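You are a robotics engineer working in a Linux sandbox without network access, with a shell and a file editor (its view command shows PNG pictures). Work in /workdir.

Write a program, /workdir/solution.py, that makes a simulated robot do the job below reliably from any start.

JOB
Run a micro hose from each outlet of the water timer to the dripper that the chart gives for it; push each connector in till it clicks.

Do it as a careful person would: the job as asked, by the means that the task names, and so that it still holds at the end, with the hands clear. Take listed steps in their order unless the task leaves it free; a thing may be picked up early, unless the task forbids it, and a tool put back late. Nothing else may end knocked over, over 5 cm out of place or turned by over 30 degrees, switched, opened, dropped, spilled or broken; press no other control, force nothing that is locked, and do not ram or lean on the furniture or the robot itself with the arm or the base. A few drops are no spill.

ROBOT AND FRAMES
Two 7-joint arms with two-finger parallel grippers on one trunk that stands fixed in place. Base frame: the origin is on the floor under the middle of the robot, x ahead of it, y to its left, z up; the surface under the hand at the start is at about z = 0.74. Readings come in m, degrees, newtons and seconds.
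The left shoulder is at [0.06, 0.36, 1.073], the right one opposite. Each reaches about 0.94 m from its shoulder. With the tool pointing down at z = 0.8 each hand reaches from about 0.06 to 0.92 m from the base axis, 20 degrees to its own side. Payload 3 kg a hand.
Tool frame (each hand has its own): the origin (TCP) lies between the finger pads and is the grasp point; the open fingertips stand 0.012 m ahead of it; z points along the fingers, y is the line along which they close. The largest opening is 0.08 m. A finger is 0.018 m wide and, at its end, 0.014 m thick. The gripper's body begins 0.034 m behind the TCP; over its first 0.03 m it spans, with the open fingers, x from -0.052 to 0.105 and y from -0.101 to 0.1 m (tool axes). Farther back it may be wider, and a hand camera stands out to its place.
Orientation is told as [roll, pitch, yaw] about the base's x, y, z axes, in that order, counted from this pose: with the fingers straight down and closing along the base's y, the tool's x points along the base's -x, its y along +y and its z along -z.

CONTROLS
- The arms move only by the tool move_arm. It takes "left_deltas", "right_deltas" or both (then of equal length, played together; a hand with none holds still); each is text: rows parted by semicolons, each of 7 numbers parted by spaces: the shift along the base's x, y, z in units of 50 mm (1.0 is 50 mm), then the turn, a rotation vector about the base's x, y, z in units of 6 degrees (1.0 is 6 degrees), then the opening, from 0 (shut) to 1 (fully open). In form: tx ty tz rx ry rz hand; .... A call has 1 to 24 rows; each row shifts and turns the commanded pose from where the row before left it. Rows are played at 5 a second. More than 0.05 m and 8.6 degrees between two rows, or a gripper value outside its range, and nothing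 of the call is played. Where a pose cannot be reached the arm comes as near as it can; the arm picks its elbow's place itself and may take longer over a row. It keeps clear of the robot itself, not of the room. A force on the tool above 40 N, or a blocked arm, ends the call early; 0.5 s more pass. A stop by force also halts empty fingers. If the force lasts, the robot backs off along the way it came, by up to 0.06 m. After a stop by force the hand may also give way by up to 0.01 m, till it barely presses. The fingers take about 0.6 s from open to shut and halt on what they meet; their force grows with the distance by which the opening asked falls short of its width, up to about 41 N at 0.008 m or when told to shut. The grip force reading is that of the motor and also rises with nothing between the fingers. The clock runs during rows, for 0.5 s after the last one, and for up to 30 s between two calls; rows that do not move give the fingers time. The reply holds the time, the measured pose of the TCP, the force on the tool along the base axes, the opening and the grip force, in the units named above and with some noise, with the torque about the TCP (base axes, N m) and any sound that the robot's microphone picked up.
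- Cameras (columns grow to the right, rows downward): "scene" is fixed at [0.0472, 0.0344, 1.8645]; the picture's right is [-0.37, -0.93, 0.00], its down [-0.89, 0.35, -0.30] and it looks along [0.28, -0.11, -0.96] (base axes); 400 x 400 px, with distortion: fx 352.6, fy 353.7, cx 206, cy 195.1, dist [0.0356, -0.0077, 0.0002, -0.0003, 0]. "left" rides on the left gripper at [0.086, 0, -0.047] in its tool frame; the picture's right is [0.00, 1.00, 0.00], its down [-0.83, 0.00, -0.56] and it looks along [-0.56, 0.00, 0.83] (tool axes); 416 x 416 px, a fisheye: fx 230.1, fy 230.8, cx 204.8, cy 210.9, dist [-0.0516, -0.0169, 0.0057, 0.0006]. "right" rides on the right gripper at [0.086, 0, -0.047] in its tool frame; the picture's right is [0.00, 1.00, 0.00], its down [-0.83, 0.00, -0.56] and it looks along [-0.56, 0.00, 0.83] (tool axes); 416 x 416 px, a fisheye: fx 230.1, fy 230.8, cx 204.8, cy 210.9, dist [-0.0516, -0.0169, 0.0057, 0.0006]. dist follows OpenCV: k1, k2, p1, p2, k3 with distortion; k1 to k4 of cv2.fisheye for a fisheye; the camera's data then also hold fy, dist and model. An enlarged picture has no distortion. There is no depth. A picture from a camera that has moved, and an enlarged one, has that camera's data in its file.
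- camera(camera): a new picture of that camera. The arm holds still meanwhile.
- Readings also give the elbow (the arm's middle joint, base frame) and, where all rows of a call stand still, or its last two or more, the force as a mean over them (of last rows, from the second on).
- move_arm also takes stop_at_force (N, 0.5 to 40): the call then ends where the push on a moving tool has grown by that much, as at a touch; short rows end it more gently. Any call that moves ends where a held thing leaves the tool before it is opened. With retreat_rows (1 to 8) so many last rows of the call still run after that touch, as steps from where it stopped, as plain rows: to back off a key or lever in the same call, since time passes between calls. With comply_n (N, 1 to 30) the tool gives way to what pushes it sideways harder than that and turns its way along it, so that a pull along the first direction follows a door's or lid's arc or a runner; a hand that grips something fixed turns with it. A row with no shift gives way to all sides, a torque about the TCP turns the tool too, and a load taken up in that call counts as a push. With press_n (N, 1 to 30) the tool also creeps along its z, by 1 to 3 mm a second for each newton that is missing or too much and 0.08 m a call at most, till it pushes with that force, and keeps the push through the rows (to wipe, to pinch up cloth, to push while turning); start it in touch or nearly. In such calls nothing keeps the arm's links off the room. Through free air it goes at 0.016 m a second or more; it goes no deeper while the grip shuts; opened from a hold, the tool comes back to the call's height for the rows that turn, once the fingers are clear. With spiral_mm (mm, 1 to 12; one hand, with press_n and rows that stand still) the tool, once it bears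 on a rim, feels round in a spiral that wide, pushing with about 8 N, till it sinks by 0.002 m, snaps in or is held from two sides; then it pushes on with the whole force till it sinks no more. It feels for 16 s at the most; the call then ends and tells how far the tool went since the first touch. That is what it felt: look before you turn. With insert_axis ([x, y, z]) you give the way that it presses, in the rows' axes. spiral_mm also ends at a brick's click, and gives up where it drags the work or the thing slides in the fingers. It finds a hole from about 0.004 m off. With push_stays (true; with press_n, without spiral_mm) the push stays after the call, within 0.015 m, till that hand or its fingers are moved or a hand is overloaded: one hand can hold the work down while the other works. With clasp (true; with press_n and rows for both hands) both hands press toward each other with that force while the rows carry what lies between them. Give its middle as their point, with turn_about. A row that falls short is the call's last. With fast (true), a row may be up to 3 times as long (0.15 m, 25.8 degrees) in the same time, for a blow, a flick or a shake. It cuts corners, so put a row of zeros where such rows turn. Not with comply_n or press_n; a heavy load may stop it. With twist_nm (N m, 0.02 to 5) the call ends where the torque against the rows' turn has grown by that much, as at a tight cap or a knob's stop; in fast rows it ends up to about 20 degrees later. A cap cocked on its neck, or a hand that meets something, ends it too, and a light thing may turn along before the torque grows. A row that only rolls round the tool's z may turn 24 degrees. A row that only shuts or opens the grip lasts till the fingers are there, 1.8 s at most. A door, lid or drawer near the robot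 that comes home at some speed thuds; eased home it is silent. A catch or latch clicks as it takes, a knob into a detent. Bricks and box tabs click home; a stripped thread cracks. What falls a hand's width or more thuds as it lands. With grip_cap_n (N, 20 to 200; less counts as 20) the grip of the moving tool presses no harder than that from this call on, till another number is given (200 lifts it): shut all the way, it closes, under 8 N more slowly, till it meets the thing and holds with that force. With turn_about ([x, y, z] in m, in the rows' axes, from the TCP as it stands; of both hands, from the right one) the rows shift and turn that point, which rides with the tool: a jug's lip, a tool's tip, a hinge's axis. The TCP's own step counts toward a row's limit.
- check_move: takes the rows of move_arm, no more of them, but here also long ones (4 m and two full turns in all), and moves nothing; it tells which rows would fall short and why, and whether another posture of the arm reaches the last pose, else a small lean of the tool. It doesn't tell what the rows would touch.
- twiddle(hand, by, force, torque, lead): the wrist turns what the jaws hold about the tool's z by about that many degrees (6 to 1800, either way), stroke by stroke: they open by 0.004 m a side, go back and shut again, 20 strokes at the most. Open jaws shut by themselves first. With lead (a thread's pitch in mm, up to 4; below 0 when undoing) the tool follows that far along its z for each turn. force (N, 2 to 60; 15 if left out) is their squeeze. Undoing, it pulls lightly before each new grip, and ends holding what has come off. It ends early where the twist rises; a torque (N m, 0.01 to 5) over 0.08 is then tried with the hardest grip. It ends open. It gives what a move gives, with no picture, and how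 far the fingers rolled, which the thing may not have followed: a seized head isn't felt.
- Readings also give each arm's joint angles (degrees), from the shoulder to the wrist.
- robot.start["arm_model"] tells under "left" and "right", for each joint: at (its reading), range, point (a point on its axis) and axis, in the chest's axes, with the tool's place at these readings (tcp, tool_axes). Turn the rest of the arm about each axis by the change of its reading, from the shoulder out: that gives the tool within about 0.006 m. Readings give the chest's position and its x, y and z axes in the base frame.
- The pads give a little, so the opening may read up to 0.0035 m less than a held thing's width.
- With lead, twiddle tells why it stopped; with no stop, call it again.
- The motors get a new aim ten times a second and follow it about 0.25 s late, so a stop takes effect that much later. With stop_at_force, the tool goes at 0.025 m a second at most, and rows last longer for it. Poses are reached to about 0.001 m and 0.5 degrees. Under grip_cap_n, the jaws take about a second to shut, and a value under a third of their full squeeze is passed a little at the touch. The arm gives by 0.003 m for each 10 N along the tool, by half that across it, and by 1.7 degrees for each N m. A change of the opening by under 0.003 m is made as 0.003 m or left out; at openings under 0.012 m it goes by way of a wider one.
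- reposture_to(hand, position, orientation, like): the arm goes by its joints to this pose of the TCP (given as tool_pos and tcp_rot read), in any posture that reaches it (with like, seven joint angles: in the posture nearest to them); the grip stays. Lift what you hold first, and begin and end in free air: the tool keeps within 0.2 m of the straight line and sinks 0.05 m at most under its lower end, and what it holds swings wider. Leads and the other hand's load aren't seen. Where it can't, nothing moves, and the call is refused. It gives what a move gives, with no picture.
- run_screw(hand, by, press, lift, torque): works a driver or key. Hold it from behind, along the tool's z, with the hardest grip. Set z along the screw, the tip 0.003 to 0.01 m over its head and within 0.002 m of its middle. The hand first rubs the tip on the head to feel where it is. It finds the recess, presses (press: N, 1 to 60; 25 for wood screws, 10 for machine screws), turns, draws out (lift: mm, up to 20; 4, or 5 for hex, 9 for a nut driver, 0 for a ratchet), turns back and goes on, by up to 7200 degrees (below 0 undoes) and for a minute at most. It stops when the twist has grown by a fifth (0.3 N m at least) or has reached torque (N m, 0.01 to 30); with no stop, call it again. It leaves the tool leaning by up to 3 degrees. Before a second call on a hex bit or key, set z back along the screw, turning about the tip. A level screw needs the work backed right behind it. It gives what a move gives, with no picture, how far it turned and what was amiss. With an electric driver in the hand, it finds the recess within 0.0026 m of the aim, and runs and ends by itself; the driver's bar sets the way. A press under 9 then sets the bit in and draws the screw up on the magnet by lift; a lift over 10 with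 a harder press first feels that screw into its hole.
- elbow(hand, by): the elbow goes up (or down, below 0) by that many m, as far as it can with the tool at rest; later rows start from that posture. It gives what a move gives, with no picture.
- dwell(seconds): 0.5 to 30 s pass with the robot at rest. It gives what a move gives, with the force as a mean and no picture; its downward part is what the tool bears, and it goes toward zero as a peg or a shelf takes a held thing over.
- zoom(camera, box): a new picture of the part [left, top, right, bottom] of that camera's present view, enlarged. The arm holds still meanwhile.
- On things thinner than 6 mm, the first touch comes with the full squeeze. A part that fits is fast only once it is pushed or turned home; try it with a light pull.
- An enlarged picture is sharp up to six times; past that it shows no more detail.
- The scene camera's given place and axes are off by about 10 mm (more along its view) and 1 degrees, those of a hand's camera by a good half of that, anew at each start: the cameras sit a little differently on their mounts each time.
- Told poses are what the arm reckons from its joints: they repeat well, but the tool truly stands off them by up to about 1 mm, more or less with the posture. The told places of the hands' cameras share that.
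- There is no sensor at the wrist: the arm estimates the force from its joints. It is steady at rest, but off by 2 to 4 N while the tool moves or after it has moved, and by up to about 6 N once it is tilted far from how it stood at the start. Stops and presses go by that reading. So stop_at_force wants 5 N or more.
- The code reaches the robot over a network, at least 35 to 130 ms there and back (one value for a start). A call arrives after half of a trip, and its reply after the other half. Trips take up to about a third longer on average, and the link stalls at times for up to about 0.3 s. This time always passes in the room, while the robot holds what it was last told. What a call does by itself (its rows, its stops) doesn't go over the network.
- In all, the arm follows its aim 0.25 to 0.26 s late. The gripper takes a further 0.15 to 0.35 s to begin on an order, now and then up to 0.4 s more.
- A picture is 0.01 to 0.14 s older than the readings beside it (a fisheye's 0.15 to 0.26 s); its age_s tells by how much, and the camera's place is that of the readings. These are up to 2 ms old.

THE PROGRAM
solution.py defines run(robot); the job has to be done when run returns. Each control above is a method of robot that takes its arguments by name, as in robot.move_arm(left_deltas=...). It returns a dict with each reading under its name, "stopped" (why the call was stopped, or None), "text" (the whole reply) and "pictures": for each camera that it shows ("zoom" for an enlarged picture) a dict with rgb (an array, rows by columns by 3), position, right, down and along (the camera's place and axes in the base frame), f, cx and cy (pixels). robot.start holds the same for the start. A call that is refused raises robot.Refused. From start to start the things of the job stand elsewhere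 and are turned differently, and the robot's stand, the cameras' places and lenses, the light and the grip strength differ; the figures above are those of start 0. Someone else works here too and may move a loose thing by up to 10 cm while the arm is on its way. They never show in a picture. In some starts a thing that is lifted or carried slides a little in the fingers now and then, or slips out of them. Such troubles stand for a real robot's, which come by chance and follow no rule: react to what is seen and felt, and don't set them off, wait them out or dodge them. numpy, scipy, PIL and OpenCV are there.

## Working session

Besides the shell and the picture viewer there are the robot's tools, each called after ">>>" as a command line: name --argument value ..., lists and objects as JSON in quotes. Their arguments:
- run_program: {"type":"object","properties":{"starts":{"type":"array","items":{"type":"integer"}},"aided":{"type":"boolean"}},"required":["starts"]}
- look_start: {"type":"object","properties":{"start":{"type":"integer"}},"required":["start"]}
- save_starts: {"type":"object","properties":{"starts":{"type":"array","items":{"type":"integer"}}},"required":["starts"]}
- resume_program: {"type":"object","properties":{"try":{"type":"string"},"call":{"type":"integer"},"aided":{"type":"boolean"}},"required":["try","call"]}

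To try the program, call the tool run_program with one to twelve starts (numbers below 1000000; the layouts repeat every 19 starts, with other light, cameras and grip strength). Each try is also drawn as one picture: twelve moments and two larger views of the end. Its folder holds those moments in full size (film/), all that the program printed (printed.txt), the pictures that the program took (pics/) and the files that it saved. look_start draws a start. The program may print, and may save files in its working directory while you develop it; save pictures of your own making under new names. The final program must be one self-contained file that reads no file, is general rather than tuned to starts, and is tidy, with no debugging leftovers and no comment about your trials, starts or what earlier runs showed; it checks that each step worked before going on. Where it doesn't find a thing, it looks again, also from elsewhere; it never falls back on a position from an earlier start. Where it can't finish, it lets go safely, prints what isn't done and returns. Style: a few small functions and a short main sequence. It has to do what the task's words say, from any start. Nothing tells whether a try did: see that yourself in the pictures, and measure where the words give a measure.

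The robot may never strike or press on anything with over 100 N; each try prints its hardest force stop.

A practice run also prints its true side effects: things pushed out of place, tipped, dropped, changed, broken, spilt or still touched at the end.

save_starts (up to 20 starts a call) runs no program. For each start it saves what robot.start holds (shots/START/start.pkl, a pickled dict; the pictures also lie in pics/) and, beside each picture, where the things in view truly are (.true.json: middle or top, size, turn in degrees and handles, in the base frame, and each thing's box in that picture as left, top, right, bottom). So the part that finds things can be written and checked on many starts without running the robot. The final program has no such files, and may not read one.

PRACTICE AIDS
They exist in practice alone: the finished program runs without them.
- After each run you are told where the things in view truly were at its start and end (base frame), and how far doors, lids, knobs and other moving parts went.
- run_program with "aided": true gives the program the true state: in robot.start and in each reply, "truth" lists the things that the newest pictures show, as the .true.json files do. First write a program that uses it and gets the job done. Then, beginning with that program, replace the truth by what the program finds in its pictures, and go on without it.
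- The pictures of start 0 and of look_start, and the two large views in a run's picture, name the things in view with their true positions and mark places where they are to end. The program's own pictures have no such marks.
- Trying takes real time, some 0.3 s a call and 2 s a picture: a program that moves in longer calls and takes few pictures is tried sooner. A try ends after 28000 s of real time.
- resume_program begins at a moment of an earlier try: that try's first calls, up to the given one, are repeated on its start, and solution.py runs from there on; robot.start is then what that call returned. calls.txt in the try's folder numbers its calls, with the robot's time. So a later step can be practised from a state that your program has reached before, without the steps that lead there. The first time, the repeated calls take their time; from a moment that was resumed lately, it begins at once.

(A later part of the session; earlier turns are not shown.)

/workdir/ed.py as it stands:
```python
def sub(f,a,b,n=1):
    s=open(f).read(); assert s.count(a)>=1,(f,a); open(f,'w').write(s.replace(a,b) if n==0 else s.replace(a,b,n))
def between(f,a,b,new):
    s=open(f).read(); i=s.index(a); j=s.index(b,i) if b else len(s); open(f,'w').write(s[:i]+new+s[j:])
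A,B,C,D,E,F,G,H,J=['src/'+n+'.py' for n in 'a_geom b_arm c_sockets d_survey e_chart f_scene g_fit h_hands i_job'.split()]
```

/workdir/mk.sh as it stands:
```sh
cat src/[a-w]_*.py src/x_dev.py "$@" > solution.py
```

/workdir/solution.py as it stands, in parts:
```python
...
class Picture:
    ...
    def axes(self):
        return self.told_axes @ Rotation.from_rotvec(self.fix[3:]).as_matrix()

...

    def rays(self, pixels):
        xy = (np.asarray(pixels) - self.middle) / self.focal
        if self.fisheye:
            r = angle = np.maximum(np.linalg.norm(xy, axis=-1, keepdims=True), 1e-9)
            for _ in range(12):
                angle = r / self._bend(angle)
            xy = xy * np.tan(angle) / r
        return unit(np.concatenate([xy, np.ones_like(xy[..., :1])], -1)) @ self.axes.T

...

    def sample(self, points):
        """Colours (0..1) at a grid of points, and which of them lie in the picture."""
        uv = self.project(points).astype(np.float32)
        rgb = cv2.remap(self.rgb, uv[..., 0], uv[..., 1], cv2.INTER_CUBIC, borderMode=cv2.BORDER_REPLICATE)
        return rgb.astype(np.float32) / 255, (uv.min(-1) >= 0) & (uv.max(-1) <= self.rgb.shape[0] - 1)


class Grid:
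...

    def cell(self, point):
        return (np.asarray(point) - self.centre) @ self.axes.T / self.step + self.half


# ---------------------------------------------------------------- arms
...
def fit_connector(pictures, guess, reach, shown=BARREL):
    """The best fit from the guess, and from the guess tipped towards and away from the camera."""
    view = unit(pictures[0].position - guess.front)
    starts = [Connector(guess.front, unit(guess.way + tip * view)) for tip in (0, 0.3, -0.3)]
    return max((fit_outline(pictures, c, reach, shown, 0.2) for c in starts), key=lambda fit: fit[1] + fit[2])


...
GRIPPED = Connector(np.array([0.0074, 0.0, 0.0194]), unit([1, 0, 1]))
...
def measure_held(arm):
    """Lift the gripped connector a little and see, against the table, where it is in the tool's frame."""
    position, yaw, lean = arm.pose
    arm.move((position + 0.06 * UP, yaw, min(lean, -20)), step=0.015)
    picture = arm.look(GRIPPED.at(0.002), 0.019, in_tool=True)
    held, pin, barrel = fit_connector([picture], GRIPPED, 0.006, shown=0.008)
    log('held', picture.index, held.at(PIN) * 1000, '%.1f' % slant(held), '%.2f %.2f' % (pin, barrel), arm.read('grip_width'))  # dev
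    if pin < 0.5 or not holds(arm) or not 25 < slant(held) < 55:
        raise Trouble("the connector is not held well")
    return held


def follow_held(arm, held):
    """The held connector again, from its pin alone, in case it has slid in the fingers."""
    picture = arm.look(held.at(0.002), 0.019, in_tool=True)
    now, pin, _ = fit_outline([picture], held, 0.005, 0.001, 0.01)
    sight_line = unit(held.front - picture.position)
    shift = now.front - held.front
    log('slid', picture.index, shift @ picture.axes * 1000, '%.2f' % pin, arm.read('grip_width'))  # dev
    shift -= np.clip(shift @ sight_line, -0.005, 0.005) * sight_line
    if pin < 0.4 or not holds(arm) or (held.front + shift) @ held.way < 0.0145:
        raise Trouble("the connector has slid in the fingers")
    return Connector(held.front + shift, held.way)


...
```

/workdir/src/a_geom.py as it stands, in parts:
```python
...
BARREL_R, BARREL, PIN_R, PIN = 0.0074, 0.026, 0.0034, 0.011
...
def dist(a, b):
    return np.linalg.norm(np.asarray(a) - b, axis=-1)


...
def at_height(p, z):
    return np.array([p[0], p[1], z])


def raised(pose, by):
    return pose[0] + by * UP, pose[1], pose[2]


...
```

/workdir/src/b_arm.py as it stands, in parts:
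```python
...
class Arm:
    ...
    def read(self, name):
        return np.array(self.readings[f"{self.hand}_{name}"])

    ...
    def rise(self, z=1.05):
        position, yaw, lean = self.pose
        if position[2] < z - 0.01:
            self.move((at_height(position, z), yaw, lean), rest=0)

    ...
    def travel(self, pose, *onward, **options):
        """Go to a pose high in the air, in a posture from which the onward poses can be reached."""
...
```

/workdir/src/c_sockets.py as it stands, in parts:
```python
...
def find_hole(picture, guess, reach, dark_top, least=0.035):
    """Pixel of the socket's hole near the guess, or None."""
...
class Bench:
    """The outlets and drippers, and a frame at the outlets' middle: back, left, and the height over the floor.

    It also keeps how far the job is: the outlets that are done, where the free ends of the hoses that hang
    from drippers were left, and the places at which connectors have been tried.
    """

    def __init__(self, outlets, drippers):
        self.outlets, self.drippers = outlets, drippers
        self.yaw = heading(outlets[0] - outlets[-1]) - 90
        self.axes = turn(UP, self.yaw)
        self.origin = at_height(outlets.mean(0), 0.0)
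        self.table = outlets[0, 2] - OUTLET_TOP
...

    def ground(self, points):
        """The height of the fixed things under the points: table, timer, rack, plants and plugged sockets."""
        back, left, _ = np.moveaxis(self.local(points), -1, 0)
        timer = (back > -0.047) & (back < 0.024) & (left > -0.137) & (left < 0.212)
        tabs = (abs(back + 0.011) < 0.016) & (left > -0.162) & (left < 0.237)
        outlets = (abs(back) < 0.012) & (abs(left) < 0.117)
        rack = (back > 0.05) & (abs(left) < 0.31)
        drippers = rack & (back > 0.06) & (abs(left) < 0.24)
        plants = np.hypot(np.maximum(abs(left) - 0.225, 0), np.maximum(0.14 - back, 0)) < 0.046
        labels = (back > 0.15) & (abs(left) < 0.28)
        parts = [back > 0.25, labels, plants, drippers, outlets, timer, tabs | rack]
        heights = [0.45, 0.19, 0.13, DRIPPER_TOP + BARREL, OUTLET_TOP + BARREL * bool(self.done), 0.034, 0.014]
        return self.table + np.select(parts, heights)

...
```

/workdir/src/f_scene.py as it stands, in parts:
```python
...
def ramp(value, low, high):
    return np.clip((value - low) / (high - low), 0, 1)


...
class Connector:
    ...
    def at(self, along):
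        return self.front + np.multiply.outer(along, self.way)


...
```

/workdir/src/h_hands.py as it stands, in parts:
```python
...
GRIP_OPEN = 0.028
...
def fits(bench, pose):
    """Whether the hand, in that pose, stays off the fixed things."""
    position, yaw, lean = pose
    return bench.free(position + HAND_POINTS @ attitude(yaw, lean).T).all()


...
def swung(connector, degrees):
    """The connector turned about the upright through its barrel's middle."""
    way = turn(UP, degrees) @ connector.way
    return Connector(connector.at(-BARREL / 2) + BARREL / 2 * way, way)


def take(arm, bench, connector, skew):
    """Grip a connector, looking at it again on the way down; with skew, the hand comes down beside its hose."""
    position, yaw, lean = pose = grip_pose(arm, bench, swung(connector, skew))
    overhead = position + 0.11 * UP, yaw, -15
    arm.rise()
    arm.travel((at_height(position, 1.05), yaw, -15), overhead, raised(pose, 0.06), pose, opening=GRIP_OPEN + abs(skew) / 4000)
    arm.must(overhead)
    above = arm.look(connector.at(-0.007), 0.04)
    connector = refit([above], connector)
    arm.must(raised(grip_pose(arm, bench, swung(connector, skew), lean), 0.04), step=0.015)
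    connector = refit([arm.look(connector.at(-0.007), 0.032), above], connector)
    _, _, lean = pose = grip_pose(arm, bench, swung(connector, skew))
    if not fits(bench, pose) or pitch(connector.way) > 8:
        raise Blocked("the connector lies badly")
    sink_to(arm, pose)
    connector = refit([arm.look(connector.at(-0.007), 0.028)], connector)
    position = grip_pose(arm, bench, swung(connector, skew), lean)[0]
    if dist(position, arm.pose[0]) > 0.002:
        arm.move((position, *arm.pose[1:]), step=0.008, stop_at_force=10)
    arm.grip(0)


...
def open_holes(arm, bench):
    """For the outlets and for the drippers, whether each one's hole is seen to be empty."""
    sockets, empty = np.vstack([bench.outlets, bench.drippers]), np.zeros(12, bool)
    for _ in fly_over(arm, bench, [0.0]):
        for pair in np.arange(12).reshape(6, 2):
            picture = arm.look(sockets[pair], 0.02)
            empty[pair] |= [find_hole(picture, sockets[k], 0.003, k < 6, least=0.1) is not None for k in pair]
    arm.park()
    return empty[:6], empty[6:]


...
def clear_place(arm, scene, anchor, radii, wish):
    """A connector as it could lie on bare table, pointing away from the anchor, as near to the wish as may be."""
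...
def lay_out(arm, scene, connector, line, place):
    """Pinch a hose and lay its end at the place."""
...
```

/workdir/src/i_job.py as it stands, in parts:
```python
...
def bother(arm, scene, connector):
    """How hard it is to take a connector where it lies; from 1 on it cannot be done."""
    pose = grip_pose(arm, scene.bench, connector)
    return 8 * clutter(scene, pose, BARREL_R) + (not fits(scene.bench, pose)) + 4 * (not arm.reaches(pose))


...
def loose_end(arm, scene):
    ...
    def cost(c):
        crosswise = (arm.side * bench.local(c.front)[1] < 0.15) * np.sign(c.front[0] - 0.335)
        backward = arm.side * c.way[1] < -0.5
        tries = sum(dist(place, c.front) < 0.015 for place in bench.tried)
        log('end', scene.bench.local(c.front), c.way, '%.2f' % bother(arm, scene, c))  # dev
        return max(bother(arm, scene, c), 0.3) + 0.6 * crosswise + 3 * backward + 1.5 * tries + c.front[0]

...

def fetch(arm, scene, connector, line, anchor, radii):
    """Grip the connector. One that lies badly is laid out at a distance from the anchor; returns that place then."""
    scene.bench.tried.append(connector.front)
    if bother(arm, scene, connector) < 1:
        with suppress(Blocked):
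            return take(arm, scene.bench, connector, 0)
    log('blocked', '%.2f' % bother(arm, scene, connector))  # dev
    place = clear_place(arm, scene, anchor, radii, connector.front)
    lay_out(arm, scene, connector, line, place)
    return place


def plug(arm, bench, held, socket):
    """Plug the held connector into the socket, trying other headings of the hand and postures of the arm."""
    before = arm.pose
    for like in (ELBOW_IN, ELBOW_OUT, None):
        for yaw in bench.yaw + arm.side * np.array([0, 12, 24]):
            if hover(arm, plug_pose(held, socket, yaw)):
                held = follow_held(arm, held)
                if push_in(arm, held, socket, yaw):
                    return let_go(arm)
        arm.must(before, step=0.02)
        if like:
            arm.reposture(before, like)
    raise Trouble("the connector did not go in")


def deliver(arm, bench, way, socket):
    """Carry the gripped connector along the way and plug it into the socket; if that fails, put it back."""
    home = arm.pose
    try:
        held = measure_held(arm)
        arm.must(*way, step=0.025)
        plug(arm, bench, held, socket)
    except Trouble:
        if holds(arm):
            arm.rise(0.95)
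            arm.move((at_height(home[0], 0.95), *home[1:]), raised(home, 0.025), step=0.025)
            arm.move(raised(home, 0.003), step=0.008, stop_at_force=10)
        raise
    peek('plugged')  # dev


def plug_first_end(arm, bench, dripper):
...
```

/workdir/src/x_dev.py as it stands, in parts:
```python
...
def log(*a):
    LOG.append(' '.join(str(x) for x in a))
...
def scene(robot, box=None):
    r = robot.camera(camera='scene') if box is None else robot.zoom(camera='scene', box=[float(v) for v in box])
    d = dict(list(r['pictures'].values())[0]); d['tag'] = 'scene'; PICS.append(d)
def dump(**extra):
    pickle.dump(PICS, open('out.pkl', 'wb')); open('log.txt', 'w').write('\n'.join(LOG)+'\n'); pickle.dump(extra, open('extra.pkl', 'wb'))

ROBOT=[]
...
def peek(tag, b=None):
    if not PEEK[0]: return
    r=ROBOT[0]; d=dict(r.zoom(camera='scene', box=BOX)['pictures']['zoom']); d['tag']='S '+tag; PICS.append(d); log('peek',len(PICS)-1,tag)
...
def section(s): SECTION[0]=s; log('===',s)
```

```bash
cd /workdir && cat src/d_survey.py src/e_chart.py src/f_scene.py src/g_fit.py src/x_dev.py; cat e12.py; cat sm.sh lg.sh sec.sh
```

```text
def find_outlets(arm):
    """A first guess of the row of outlets, and the pictures that show it."""
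    for place in [(0.5, -0.08, 1.08), (0.62, -0.15, 1.12), (0.42, 0.0, 1.1), (0.5, -0.3, 1.12)]:
        arm.move((np.array(place), 0, 0), rest=2)
        timer = find_timer(arm.look())
        if timer is None:
            continue
        middle, yaw = timer
        middle = at_height(middle + 0.014 * towards(yaw) - 0.044 * towards(yaw + 90), TABLE + OUTLET_TOP)
        arm.aim_at(middle, 0.28, yaw, -5)
        pictures = [arm.look(middle + left * towards(yaw + 90), 0.085) for left in (0.07, -0.07)]
        row = find_row(pictures, np.array([*middle, np.radians(yaw), OUTLET_PITCH]), 0.05, dark_top=True)
        if row is not None:
            return row, pictures
    raise Trouble("the timer's outlets are not in view")


def calibrate(arm, outlets, sightings, fixes):
    """Look at the outlets from several sides, so that their places and the camera's offset come out together."""
    for swing, lean, distance in [(0, -5, 0.27), (50, 0, 0.25), (0, 25, 0.2), (-50, 0, 0.22), (0, 0, 0.12), (0, 20, 0.12)]:
        yaw = np.degrees(outlets[3])
        middle = outlets[:3] + 0.1 * distance * towards(yaw)
        arm.aim_at(middle, distance, yaw + swing * arm.side, lean)
        sightings.append(sight(arm.look(middle, 0.5 * distance), [outlets], 0.017))
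        adjust(sightings, [outlets], fixes)


def view_drippers(arm, row, lean):
    """Pictures of the drippers in the middle and on the arm's side."""
    pictures = []
    for pair in row_places(row).reshape(3, 2, 3).mean(1)[::-arm.side][1:]:
        arm.aim_at(pair, 0.3, np.degrees(row[3]), lean)
        pictures.append(arm.look(pair, 0.115))
    return pictures


def survey(arms):
    """Measure the bench and the hand cameras; also gives the drippers' colours."""
    fixes, views = [arm.fix for arm in arms], []
    arms[0].park()
    outlets, pictures = find_outlets(arms[1])
    sightings = [sight(p, [outlets], 0.008) for p in pictures]
    adjust(sightings, [outlets], fixes)
    for lean in (0, -12):
        for arm in arms[::-1]:
            calibrate(arm, outlets, sightings, fixes)
            behind = at_height(outlets[:3] + 0.075 * towards(np.degrees(outlets[3])), TABLE + DRIPPER_TOP)
            guess = np.array([*behind, outlets[3], DRIPPER_PITCH])
            views += view_drippers(arm, guess, lean)
            arm.park()
        rows = [outlets, find_row(views, guess, 0.05, dark_top=False)]
        if rows[1] is None:
            continue
        for reach in (0.008, 0.004):
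            sightings = [sight(p, rows, reach) for p in {*views, *[s[0] for s in sightings]}]
            miss = adjust(sightings, rows, fixes)
        log('survey', miss * 1000, sum(len(s[1]) for s in sightings), *rows, *fixes)  # dev
        if miss < 0.001 and len({k for s in sightings for k in s[1]}) >= 11:
            bench = Bench(*map(row_places, rows))
            return bench, dripper_colours(views, bench.drippers)
    raise Trouble("the sockets could not be measured")


# ---------------------------------------------------------------- chart
def tint(rgb):
    """Colour without brightness and sheen."""
    low, high = rgb.min(-1, keepdims=True), rgb.max(-1, keepdims=True)
    return (rgb - low) / (1.4 * high - low + 0.01)


def chart_colours(picture, bench):
    """The colours of the six dots at the ends of the chart's lines, from outlet 1 down, or None."""
    left, rise = np.meshgrid(np.arange(0.33, -0.33, -0.001), np.arange(0.18, -0.14, -0.001))
    rgb = picture.sample(bench.point(0.29 + 0.35 * rise, left, TABLE + 0.21 + rise))[0]
    paper = cv2.dilate(cv2.blur(rgb, (3, 3)), np.ones((31, 31), np.uint8)) + 0.02
    colourful = np.ptp(rgb / paper, axis=-1) / ((rgb / paper).max(-1) + 0.02)
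    dots = cv2.blur(colourful, (13, 13)) - cv2.blur(colourful, (41, 41))
    grey = cv2.blur(np.log(rgb.mean(-1) + 0.02), (41, 3))
    lines = np.minimum(np.roll(grey, 7, 0), np.roll(grey, -7, 0)) - grey
    lines = np.roll(ndimage.maximum_filter(lines, (5, 1)), 50, 1)
    best = (0.6, None)
    for spacing in np.arange(24, 44, 0.5):
        rows = np.round(spacing * np.arange(6)).astype(int)
        dot, line = (np.sort([np.roll(score, -row, 0) for row in rows], 0) for score in (dots, lines))
        total = dot.sum(0) * (dot[1] > 0.1) * (line[0] > 0.08)
        row, column = np.unravel_index(total[:-rows[-1]].argmax(), total.shape)
        if total[row, column] > best[0]:
            best = total[row, column], cv2.blur(rgb, (5, 5))[row + rows, column]
    return best[1]


def dripper_colours(pictures, drippers):
    """The colour of each dripper's top."""
    rims = drippers[:, None] + 0.008 * np.array([towards(a) for a in range(0, 360, 30)])
    rgb, seen = (np.concatenate(part, 1) for part in zip(*[p.sample(rims) for p in pictures]))
    return np.array([np.median(c[s], 0) for c, s in zip(rgb, seen)])


def read_chart(arm, bench, colours):
    """For each outlet, the index of its dripper."""
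    for left, height in [(0, 1.05), (0.1, 1.08), (-0.1, 1.08), (0, 1.12)]:
        arm.move((bench.point(-0.02, left, height), bench.yaw, 45), rest=2)
        dots = chart_colours(arm.look(bench.point(0.29, left, 1.0), 0.25), bench)
        if dots is not None:
            unlike = dist(tint(dots)[:, None], tint(colours))
            outlets, drippers = linear_sum_assignment(unlike)
            if unlike[outlets, drippers].max() < 0.4:
                return list(drippers)
    raise Trouble("the chart could not be read")


# ---------------------------------------------------------------- hoses and connectors
HOSE_LIKE, BARREL_LIKE, BRASS_LIKE, NOT_WOOD = range(4)
BENDS = np.array(list(product((-1, 0, 1), repeat=3)))
BENDS = np.vstack([0.09 * BENDS, 0.25 * unit(BENDS[BENDS.any(1)])])


def ramp(value, low, high):
    return np.clip((value - low) / (high - low), 0, 1)


def evidence(picture, bench):
    """Four maps of a whole view: hose, grey barrel, brass, anything but bare wood; nan where the room is hidden."""
    logs = np.log(picture.rgb.astype(np.float32) / 255 + 0.03)
    rgb, seen = picture.sample(Grid(bench.point(-0.13, 0, bench.table), (0.08, 0.5), 0.005, bench.yaw).points)
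    red, green, blue = np.moveaxis(logs - np.log(np.median(rgb[seen], 0) + 0.03), -1, 0)
    wide, leaf = np.ones((15, 15), np.uint8), 2 * green - red - blue
    dark = cv2.morphologyEx(logs.max(-1), cv2.MORPH_BLACKHAT, wide)
    cool = cv2.GaussianBlur(blue - red, (0, 0), 0.8)
    pale_ground = ramp(red + dark, -0.6, -0.3)
    on_light = ramp(cv2.GaussianBlur(dark, (0, 0), 0.8), 0.2, 0.8) * np.maximum(pale_ground, ramp(cool, -0.5, -0.2))
    on_brown = ramp(cv2.morphologyEx(cool, cv2.MORPH_TOPHAT, wide), 0.15, 0.5) * ramp(red, -0.5, -0.9) * ramp(cool, -0.1, 0.2)
    hose = np.maximum(on_light, on_brown) * ramp(cv2.GaussianBlur(leaf, (0, 0), 0.8), 0.85, 0.45)
    barrel = ramp(blue - red, 0.15, 0.4) * ramp(blue, -0.4, 0.0) * ramp(leaf, 0.4, 0.2)
    brass = ramp(green - blue, 0.15, 0.4) * ramp(red, -0.7, -0.3)
    other = np.max([ramp(dark, 0.45, 0.75), ramp(blue - red, 0.2, 0.4), brass, ramp(red, -0.8, -1.1)], 0)
    maps = np.stack([hose, barrel, brass, other])
    x, y = np.meshgrid(*((np.arange(len(logs))[:, None] - picture.middle) / picture.focal).T)
    maps[:, (np.hypot(x, y) > 0.95) | (y > 0.58) | (y > 0.27) & (abs(x) > 0.28)] = np.nan
    return maps


@dataclass
class Connector:
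    """A connector: the middle of its barrel's front face, and the way its pin points."""
    front: np.ndarray
    way: np.ndarray

    def at(self, along):
        return self.front + np.multiply.outer(along, self.way)


class Scene:
    """What several whole views, taken from different places, tell about points in space."""

    def __init__(self, pictures, bench):
        self.bench, self.views = bench, [(p, evidence(p, bench)) for p in pictures]

    def shows(self, kind, points):
        """How well all views that see the points agree on that kind of thing there (0..1)."""
        values = np.array([ndimage.map_coordinates(maps[kind], np.moveaxis(p.project(points), -1, 0)[::-1],
                                                   order=1, cval=np.nan) for p, maps in self.views])
        count = np.isfinite(values).sum(0)
        if kind == BRASS_LIKE:
            return np.nan_to_num(values).max(0)
        ranked = np.sort(np.nan_to_num(values, nan=1.0), 0)
        if kind == NOT_WOOD:
            return ranked[0]
        least = np.where(count > 3, (ranked[0] + ranked[1]) / 2, ranked[0])
        return (least + np.nansum(values, 0) / np.maximum(count, 1)) / 2 * (count > 1)

    def likeness(self, fronts, ways):
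        """How much it looks like a connector with its hose, for each front and way."""
        def part(kind, alongs, aside=0.0):
            points = fronts + aside * unit(np.cross(UP, ways)) + np.multiply.outer(alongs, ways)
            return self.shows(kind, points).mean(0)

        barrel = part(BARREL_LIKE, [-0.004, -0.013, -0.022])
        beside = part(BARREL_LIKE, [-0.013], 0.012) + part(BARREL_LIKE, [-0.013], -0.012)
        return barrel * (1 - beside / 2) * (part(BRASS_LIKE, [0.004, 0.007]) + part(HOSE_LIKE, [-0.033, -0.04])) / 2

    def connector_at(self, point):
        """The best fitting connector near the point, and its likeness."""
        ways = unit([towards(a) + slope * UP for a in range(0, 360, 15) for slope in (-0.6, 0, 0.6)])
        fronts, rng = point + 0.013 * ways, np.random.default_rng(0)
        for spread in (1.0, 0.7, 0.4, 0.2):
            best = np.argsort(-self.likeness(fronts, ways))[:6]
            noise = spread * rng.normal(size=(2, 300, 3)) * (np.arange(300) >= 6)[:, None]
            middles = np.tile(fronts[best] - 0.013 * ways[best], (50, 1)) + 0.003 * noise[0]
            ways = unit(np.tile(ways[best], (50, 1)) + 0.2 * noise[1])
            fronts = middles + 0.013 * ways
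        likeness = self.likeness(fronts, ways)
        best = np.argsort(-likeness)[:20]
        return Connector(fronts[best].mean(0), unit(ways[best].mean(0))), likeness.max()

    def loose_connectors(self):
        """The connectors that lie or hang about, outside the sockets."""
        level = Grid(self.bench.point(-0.02, 0, self.bench.table), (0.24, 0.68), 0.005, self.bench.yaw).points
        points = level + np.multiply.outer(np.arange(0.008, 0.09, 0.008), UP)[:, None, None]
        grey = ndimage.uniform_filter(self.shows(BARREL_LIKE, points), (1, 3, 3))
        seeds = points[(grey > 0.35) & (grey == ndimage.maximum_filter(grey, (7, 3, 3)))]
        sockets, found = np.vstack([self.bench.outlets[self.bench.done], self.bench.drippers]), []
        for c, likeness in sorted(map(self.connector_at, seeds), key=lambda fit: -fit[1]):
            in_socket = np.linalg.norm((sockets - c.at(-0.013)) / [0.014, 0.014, 0.035], axis=1).min() < 1
            on_label = self.bench.ground(c.front) > self.bench.table + 0.15 and c.front[2] > self.bench.table + 0.03
            if likeness > 0.5 and not in_socket and not on_label:
                found += [c] * all(dist(c.at(-0.013), f.at(-0.013)) > 0.013 for f in found)
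        return found

    def trace(self, connector, goal=None, beam=500):
        """Follow the hose from a connector to the goal, or else to wherever it leads: its line, and how well that fits."""
        step = HOSE / 50
        lines, heads, scores = connector.at([-BARREL])[None], -connector.way[None], np.zeros(1)
        for left in np.arange(49, -1, -1) * step:
            ways = unit(heads[:, None] + BENDS)
            points = (lines[:, -1:] + step * ways).reshape(-1, 3)
            totals = (scores[:, None] - 4 * dist(ways, heads[:, None]) ** 2).ravel() + self.shows(HOSE_LIKE, points)
            totals -= 500 * np.maximum(self.bench.table + 0.002 - points[:, 2], 0)
            if goal is not None:
                totals -= 200 * np.maximum(dist(points, goal.at(-BARREL - min(left, 0.015))) - max(left - 0.01, 0.005), 0)
            order = np.argsort(-totals)[:12 * beam]
            cells = np.round(np.hstack([points[order] / 0.003, ways.reshape(-1, 3)[order] / 0.3])).astype(np.int64)
            keep = order[np.sort(np.unique(cells @ 1000 ** np.arange(6), return_index=True)[1])[:beam]]
            lines = np.concatenate([lines[keep // len(BENDS)], points[keep, None]], 1)
            heads, scores = ways.reshape(-1, 3)[keep], totals[keep]
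        if goal is None:
            scores += 10 * self.likeness(lines[:, -1] + BARREL * heads, heads) - 10
        return lines[scores.argmax()], scores.max() / 50


# ---------------------------------------------------------------- a connector from close by
PIN_SHAPE = [(0.0, PIN_R), (0.009, PIN_R), (PIN, 0.0024)]
BARREL_SHAPE = [(0.0, 0.0065), (-0.001, BARREL_R), (-0.022, BARREL_R), (-BARREL, 0.0044)]


def outline(picture, connector, shape):
    """Evenly spread points of a round part that lie on its outline in the picture."""
    side = unit(np.cross(connector.way, connector.front - picture.position))
    angles = np.radians(np.arange(0, 360, 5))
    circle = np.outer(np.cos(angles), side) + np.outer(np.sin(angles), np.cross(connector.way, side))
    points = np.vstack([connector.at(along) + radius * circle for along, radius in shape])
    hull = cv2.convexHull(picture.project(points).astype(np.float32), returnPoints=False)[:, 0]
    points = points[np.append(hull, hull[0])]
    length = np.append(0, np.cumsum(dist(points[1:], points[:-1])))
    return np.stack([np.interp(np.arange(0, length[-1], 0.0006), length, column) for column in points.T], 1)


def edges(picture, points, reach, brass):
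    """Where the part's edge is found across each outline point: normals, pixels, and whether it is distinct."""
    pixels = picture.project(points)
    normals = unit((np.roll(pixels, -1, 0) - np.roll(pixels, 1, 0))[:, ::-1] * [1, -1])
    span = int(reach * picture.focal[0] / dist(points[0], picture.position)) + 7
    across = (pixels[:, None] + np.arange(-span, span + 1)[:, None] * normals[:, None]).astype(np.float32)
    rgb = cv2.remap(cv2.GaussianBlur(picture.rgb.astype(np.float32), (0, 0), 0.8), across[..., 0], across[..., 1],
                    cv2.INTER_LINEAR, borderMode=cv2.BORDER_REPLICATE)
    warm = (rgb[..., 0] + rgb[..., 1]) / 2 if not brass else rgb[..., :2].min(-1)
    warm = (warm - rgb[..., 2]) / (warm + rgb[..., 2] + 20)
    inner, outer = warm[:, 3:-7], warm[:, 7:-3]
    step = (inner - outer) * ramp(inner, 0.3, 0.5) if brass else 2 * (outer - inner) * ramp(inner, 0.15, 0.05)
    rows, best = np.arange(len(points))[:, None], step.argmax(1) + 5
    near = rgb[rows, best[:, None] + np.arange(-4, 5)]
    change = near[:, :1] - near[:, -1:]
    inside = np.clip(((near - near[:, -1:]) * change).sum(-1) / ((change ** 2).sum(-1) + 1e-6), 0, 1).sum(1)
    return normals, pixels + normals * (best - span + inside - 4.5)[:, None], step.max(1) > 0.14


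def covers(picture, points, others):
    hull = picture.project(points).astype(np.float32)
    return np.array([cv2.pointPolygonTest(hull, tuple(p), True) > -3 for p in picture.project(others)])


def matches(picture, c, reach, shown):
    """The connector's visible outline points, whether each is on the pin, and the edges found across them."""
    pin, barrel = outline(picture, c, PIN_SHAPE), outline(picture, c, BARREL_SHAPE)
    points, on_pin = np.vstack([pin, barrel]) - c.front, np.arange(len(pin) + len(barrel)) < len(pin)
    facing = c.way @ (picture.position - c.front) > 0
    visible = np.concatenate([facing | ~covers(picture, barrel, pin), ~covers(picture, pin, barrel)])
    found = map(np.concatenate, zip(edges(picture, pin, reach, brass=True), edges(picture, barrel, reach, brass=False)))
    return [part[visible & (points @ c.way > -shown)] for part in (points, on_pin, *found)]


def fit_outline(pictures, c, reach, shown, swing):
    """Move a connector till its outline lies on the pictures' edges; also gives how well its pin and barrel match."""
    for reach in np.geomspace(reach, 0.0006, 7):
        found = [matches(picture, c, reach, shown) for picture in pictures]
        _, on_pin, _, _, distinct = map(np.concatenate, zip(*found))

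        def misses(x):
            shift, spin = c.front + x[:3], Rotation.from_rotvec(x[3:])
            return np.concatenate([((p.project(shift + spin.apply(points)) - pixels) * normals).sum(1)
                                   * dist(c.front, p.position) / p.focal[0]
                                   for p, (points, _, normals, pixels, _) in zip(pictures, found)])

        def errors(x):
            return np.concatenate([misses(x)[distinct] / (0.2 * reach), x[:3] / 0.004, x[3:] / swing])

        x = least_squares(errors, np.zeros(6), loss="cauchy", x_scale=[0.001] * 3 + [0.05] * 3, max_nfev=8).x
        match = distinct / (1 + (misses(x) / 0.0003) ** 2)
        c = Connector(c.front + x[:3], Rotation.from_rotvec(x[3:]).apply(c.way))
    return c, match[on_pin].mean(), match[~on_pin].mean()


def fit_connector(pictures, guess, reach, shown=BARREL):
    """The best fit from the guess, and from the guess tipped towards and away from the camera."""
    view = unit(pictures[0].position - guess.front)
    starts = [Connector(guess.front, unit(guess.way + tip * view)) for tip in (0, 0.3, -0.3)]
    return max((fit_outline(pictures, c, reach, shown, 0.2) for c in starts), key=lambda fit: fit[1] + fit[2])


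import pickle, time, sys
np.set_printoptions(precision=4, suppress=True, linewidth=200)
LOG, PICS = [], []
def log(*a):
    LOG.append(' '.join(str(x) for x in a))
_look = Arm.look
def _look2(self, *a, **k):
    p = _look(self, *a, **k); d = dict(p.data); d.update(fix=self.fix.copy(), tag=self.hand[0]+' %.0f' % self.readings['time_s'], pose=self.frame, hand=self.hand, opening=self.opening); PICS.append(d); p.index = len(PICS)-1
    return p
Arm.look = _look2
_call = Arm.call
NCALL=[0]
def _call2(self, control, **k):
    r = _call(self, control, **k); h = self.hand
    if 'time_s' in r:
        extra = [l for l in r['text'].split('\n') if not l.startswith(('left_', 'right_', 'chest', 'time_s', 'left joints', 'right joints', 'stops so far', 'head pan'))]
        log('   ', control[:4], h[0], r['time_s'], r[h+'_tool_pos'], r[h+'_tcp_rot'], 'F', r[h+'_force'], 'w', r[h+'_grip_width'], 'q', [int(round(v)) for v in r[h+'_joint angles']], extra or '')
    return r
Arm.call = _call2
def scene(robot, box=None):
    r = robot.camera(camera='scene') if box is None else robot.zoom(camera='scene', box=[float(v) for v in box])
    d = dict(list(r['pictures'].values())[0]); d['tag'] = 'scene'; PICS.append(d)
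def dump(**extra):
    pickle.dump(PICS, open('out.pkl', 'wb')); open('log.txt', 'w').write('\n'.join(LOG)+'\n'); pickle.dump(extra, open('extra.pkl', 'wb'))

ROBOT=[]
PEEK=[True]
def peek(tag, b=None):
    if not PEEK[0]: return
    r=ROBOT[0]; d=dict(r.zoom(camera='scene', box=BOX)['pictures']['zoom']); d['tag']='S '+tag; PICS.append(d); log('peek',len(PICS)-1,tag)
BOX=[30.,30.,370.,370.]
ARMS=[]; WATCH=[False]
def watch(arm,bench,tag):
    if not WATCH[0]: return
    o=ARMS[arm.side>0]
    if tag=='over': o.place_camera(bench.point(-0.15,-arm.side*0.3,1.0),arm.side*75,45)
    o.look(); PICS[-1]['tag']+=' '+tag
    if tag=='near': o.park()
SECTION=['']
def section(s): SECTION[0]=s; log('===',s)

S=np.array([[0.46771, -0.044, 0.7844], [0.46771, -0.08603, 0.7844], [0.4677, -0.12806, 0.7844], [0.4677, -0.17009, 0.7844], [0.46769, -0.21213, 0.7844], [0.46768, -0.25416, 0.7844], [0.53964, 0.07594, 0.80062], [0.53964, -0.01409, 0.80062], [0.53965, -0.10411, 0.80062], [0.53966, -0.19414, 0.80062], [0.53967, -0.28417, 0.80062], [0.53967, -0.37419, 0.80062]]); FIX=np.array([[0.00685, 0.00347, 0.00207, -0.00066, -0.00151, -0.0], [-0.00566, -0.0014, 0.00911, 0.00518, -0.00436, 0.00044]])
def run(robot):
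    ROBOT.append(robot)
    readings=dict(robot.start); l,r=[Arm(robot,h,readings) for h in HANDS]; l.other,r.other=r,l; l.fix[:],r.fix[:]=FIX
    b=Bench(S[:6],S[6:]); b.tails={2:b.point(-0.15,0.15,0.745)}
    try:
        for skew in (25,-25,15,-15,35,0):
            try:
                c,line=tail_end(look_over(l,b),2); take(l,b,c,skew); peek('took'); home=l.pose
                try: measure_held(l)
                finally: l.move(raised(home,0.003),step=0.008,stop_at_force=10)
            except Trouble as t: log(t)
            l.grip(GRIP_OPEN); l.park()
            print(skew,*['%.0f'%pitch(eval(x[x.rindex('array')+5:].split(')')[0]+')')) for x in LOG if x.startswith('refit')][-3:],[x for x in LOG if x.startswith('held')][-1:])
    finally: dump()
for r in runs/$1; do echo -n "${r#runs/}: "; grep -E "^(===|sunk|pushed|LAID|TROUBLE)|left the tool|thud|leant" $r/log.txt | awk '/^===/{printf " | %s",$2} /^sunk/{printf " s%s",($NF=="True"?"*":"")} /^pushed/{printf "p%s",($NF=="True"?"*":"")} /^LAID/{printf " L"} /^TROUBLE/{printf " T"} /left the tool/{printf " SLIP"} /thud/{printf " THUD"} /leant/{printf " LEANT"}'; echo; done
# usage: lg.sh RUNDIR_GLOB [width] -> log without plain moves
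f=$(ls -d runs/$1)/log.txt
grep -v -E "^    (move|repo).*\] $" $f | sed -E "s/Connector\(front=array\(//; s/\), way=array\(/ /; s/\)\)//; s/the commanded pose.*//; s/  +/ /g" | cut -c1-${2:-230}
# usage: sec.sh RUN SECTION [width] -> one section of the log without plain moves
sh lg.sh $1 ${3:-230} | awk -v s="$2" '/^===/{p=($2==s)} p'
```

```bash
cd /workdir && cp -r src src_old6 && python - <<'EOF'
exec(open('ed.py').read())
between(J,'def fetch(','def plug(','''def fetch(arm, scene, connector, line, anchor, radii):
    """Grip the connector, with the hand turned another way each time that it is tried at the same place.

    One that lies badly is laid out at a distance from the anchor instead; returns that place then.
    """
    bench = scene.bench
    skews = [(0,), (25, -25, 15, 0), (-25, 25, -15, 0), ()][bench.tries(connector) % 4]
    skews = [skew for skew in skews if bother(arm, scene, swung(connector, skew)) < 1]
    log('fetch', bench.tries(connector), skews, '%.2f' % bother(arm, scene, connector))  # dev
    bench.tried.append(connector.front)
    if skews:
        with suppress(Blocked):
            return take(arm, bench, connector, skews[0])
    place = clear_place(arm, scene, anchor, radii, connector.front)
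    lay_out(arm, scene, connector, line, place)
    return place


''')
sub(J,'''        tries = sum(dist(place, c.front) < 0.015 for place in bench.tried)
''','')
sub(J,'1.5 * tries + c.front[0]','1.5 * bench.tries(c) + c.front[0]')
sub(J,'''        raise
    peek('plugged')  # dev
''','''        raise
    bench.tried.pop()
    peek('plugged')  # dev
''')
sub(C,'''    def ground(self, points):''','''    def tries(self, connector):
        return sum(dist(place, connector.front) < 0.022 for place in self.tried)

    def ground(self, points):''')
sub(C,'and the places at which connectors have been tried.','and the places at which connectors have been tried in vain.')
sub(H,'''    arm.rise()
    arm.travel((at_height(position, 1.05), yaw, -15), overhead, raised(pose, 0.06), pose, opening=GRIP_OPEN + abs(skew) / 4000)
''','''    opening = GRIP_OPEN + 0.00025 * abs(skew)
    arm.rise()
    arm.travel((at_height(position, 1.05), yaw, -15), overhead, raised(pose, 0.06), pose, opening=opening)
''')
sub(H,'''            empty[pair] |= [find_hole(picture, sockets[k], 0.003, k < 6, least=0.1) is not None for k in pair]
''','''            for k in pair:
                empty[k] |= find_hole(picture, sockets[k], 0.003, k < 6, least=0.1 if k < 6 else 0.15) is not None
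''')
EOF
cat > e13.py <<'EOF'
X = {}
_run = run
_connect = connect
def connect(arms, bench, chart):
    section('start'); open_holes(arms[1], bench)
    return _connect(arms, bench, chart)
def run(robot):
    ROBOT.append(robot)
    try: _run(robot)
    finally: dump(**X)
EOF
cat > fin.sh <<'EOF'
cat src/[a-w]_*.py | grep -v '# dev$' > ${1:-final.py}
EOF
sh fin.sh; python -m pyflakes final.py; awk 'length>120{print FILENAME": "FNR": "length": "$0}' final.py; wc final.py; sh mk.sh e13.py; python -c "import solution"
```

```text
final.py: 483: 123:     for swing, lean, distance in [(0, -5, 0.27), (50, 0, 0.25), (0, 25, 0.2), (-50, 0, 0.22), (0, 0, 0.12), (0, 20, 0.12)]:
final.py: 594: 126:     on_brown = ramp(cv2.morphologyEx(cool, cv2.MORPH_TOPHAT, wide), 0.15, 0.5) * ramp(red, -0.5, -0.9) * ramp(cool, -0.1, 0.2)
final.py: 673: 123:         """Follow the hose from a connector to the goal, or else to wherever it leads: its line, and how well that fits."""
final.py: 682: 122:                 totals -= 200 * np.maximum(dist(points, goal.at(-BARREL - min(left, 0.015))) - max(left - 0.01, 0.005), 0)
final.py: 894: 122:     """Go to just over the pose, if the arm can push on from there; leaning too far first leaves the wrist room for it."""
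final.py: 1170: 121:     """Repeat a step till it is done, with the arm on the dripper's side; the other arm helps where that cannot reach."""
final.py: 1213: 122:         print(f"Not done: no hose runs from outlets {open_outlets}." if open_outlets else "All six hoses are plugged in.")
 1217  7112 58836 final.py
python3.13: No module named pyflakes
```

```bash
cd /workdir && python - <<'EOF'
exec(open('ed.py').read())
sub(D,'''    for swing, lean, distance in [(0, -5, 0.27), (50, 0, 0.25), (0, 25, 0.2), (-50, 0, 0.22), (0, 0, 0.12), (0, 20, 0.12)]:
''','''    views = [(0, -5, 0.27), (50, 0, 0.25), (0, 25, 0.2), (-50, 0, 0.22), (0, 0, 0.12), (0, 20, 0.12)]
    for swing, lean, distance in views:
''')
sub(F,'''    on_brown = ramp(cv2.morphologyEx(cool, cv2.MORPH_TOPHAT, wide), 0.15, 0.5) * ramp(red, -0.5, -0.9) * ramp(cool, -0.1, 0.2)
''','''    cooler = cv2.morphologyEx(cool, cv2.MORPH_TOPHAT, wide)
    on_brown = ramp(cooler, 0.15, 0.5) * ramp(red, -0.5, -0.9) * ramp(cool, -0.1, 0.2)
''')
sub(F,'"""Follow the hose from a connector to the goal, or else to wherever it leads: its line, and how well that fits."""','"""Follow the hose from a connector to the goal, or else wherever it leads: its line, and how well it fits."""')
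sub(F,'''                totals -= 200 * np.maximum(dist(points, goal.at(-BARREL - min(left, 0.015))) - max(left - 0.01, 0.005), 0)
''','''                gap = dist(points, goal.at(-BARREL - min(left, 0.015)))
                totals -= 200 * np.maximum(gap - max(left - 0.01, 0.005), 0)
''')
sub(H,'"""Go to just over the pose, if the arm can push on from there; leaning too far first leaves the wrist room for it."""','"""Go to just over the pose, if the arm can push on from there; leaning too far first leaves the wrist room."""')
sub(J,'"""Repeat a step till it is done, with the arm on the dripper\'s side; the other arm helps where that cannot reach."""','"""Repeat a step till it is done, with the arm on the dripper\'s side; the other helps where that cannot reach."""')
sub(J,'''        print(f"Not done: no hose runs from outlets {open_outlets}." if open_outlets else "All six hoses are plugged in.")
''','''        print(f"Not done: outlets {open_outlets} have no hose." if open_outlets else "All six hoses are plugged in.")
''')
EOF
cat > unused.py <<'EOF'
import ast,sys,collections,builtins
t=ast.parse(open(sys.argv[1]).read())
loads=collections.Counter(n.id for n in ast.walk(t) if isinstance(n,ast.Name) and isinstance(n.ctx,ast.Load))
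attrs=collections.Counter(n.attr for n in ast.walk(t) if isinstance(n,ast.Attribute) and isinstance(n.ctx,ast.Load))
top=set()
for n in t.body:
    if isinstance(n,(ast.FunctionDef,ast.ClassDef)): top.add(n.name)
    elif isinstance(n,ast.Assign): top|={m.id for x in n.targets for m in ast.walk(x) if isinstance(m,ast.Name)}
    elif isinstance(n,(ast.Import,ast.ImportFrom)): top|={a.asname or a.name for a in n.names}
print('unused top',[k for k in top if not loads[k]])
for c in t.body:
    if isinstance(c,ast.ClassDef): print(c.name,[f.name for f in c.body if isinstance(f,ast.FunctionDef) and not attrs[f.name] and f.name!='__init__'])
def fns():
    for n in t.body:
        if isinstance(n,ast.FunctionDef): yield n
        if isinstance(n,ast.ClassDef): yield from [f for f in n.body if isinstance(f,ast.FunctionDef)]
for f in fns():
    st={n.id for n in ast.walk(f) if isinstance(n,ast.Name) and isinstance(n.ctx,ast.Store)}|{a.arg for a in ast.walk(f) if isinstance(a,ast.arg)}|{n.name for n in ast.walk(f) if isinstance(n,(ast.FunctionDef,ast.ExceptHandler)) and n is not f and n.name}
    ld={n.id for n in ast.walk(f) if isinstance(n,ast.Name) and isinstance(n.ctx,ast.Load)}
    if st-ld-{'_','self'}: print(f.name,'unused',st-ld-{'_','self'})
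    if ld-st-top-set(dir(builtins)): print(f.name,'UNDEFINED',ld-st-top-set(dir(builtins)))
EOF
sh fin.sh; python unused.py final.py; awk 'length>120{print FILENAME": "FNR": "length": "$0}' final.py; sh mk.sh e13.py; python -c "import solution"
```

```text
unused top ['run']
Trouble []
Blocked []
OutOfReach []
Picture ['on_level']
Grid ['cell']
Arm []
Bench []
Connector []
Scene []
measure_held unused {'barrel'}
```

```bash
cd /workdir && python - <<'EOF'
exec(open('ed.py').read())
between(A,'    def rays(self, pixels):','    def sample(self, points):','')
sub(A,'''
    def cell(self, point):
        return (np.asarray(point) - self.centre) @ self.axes.T / self.step + self.half
''','')
sub(H,"held, pin, barrel = fit_connector([picture], GRIPPED","held, pin, _ = fit_connector([picture], GRIPPED")
sub(H,"'%.2f %.2f' % (pin, barrel), arm.read('grip_width'))  # dev","'%.2f' % pin, arm.read('grip_width'))  # dev")
EOF
grep -n "rays\|on_level\|\.cell(" src/*.py; sh fin.sh; python unused.py final.py | grep -v '\[\]'; sh mk.sh e13.py; python -c "import solution"; cp solution.py sol_033.py
```

```text
src/c_sockets.py:123:        return self.origin + np.stack(np.broadcast_arrays(back, left, z), -1) @ self.axes.T
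unused top ['run']
```

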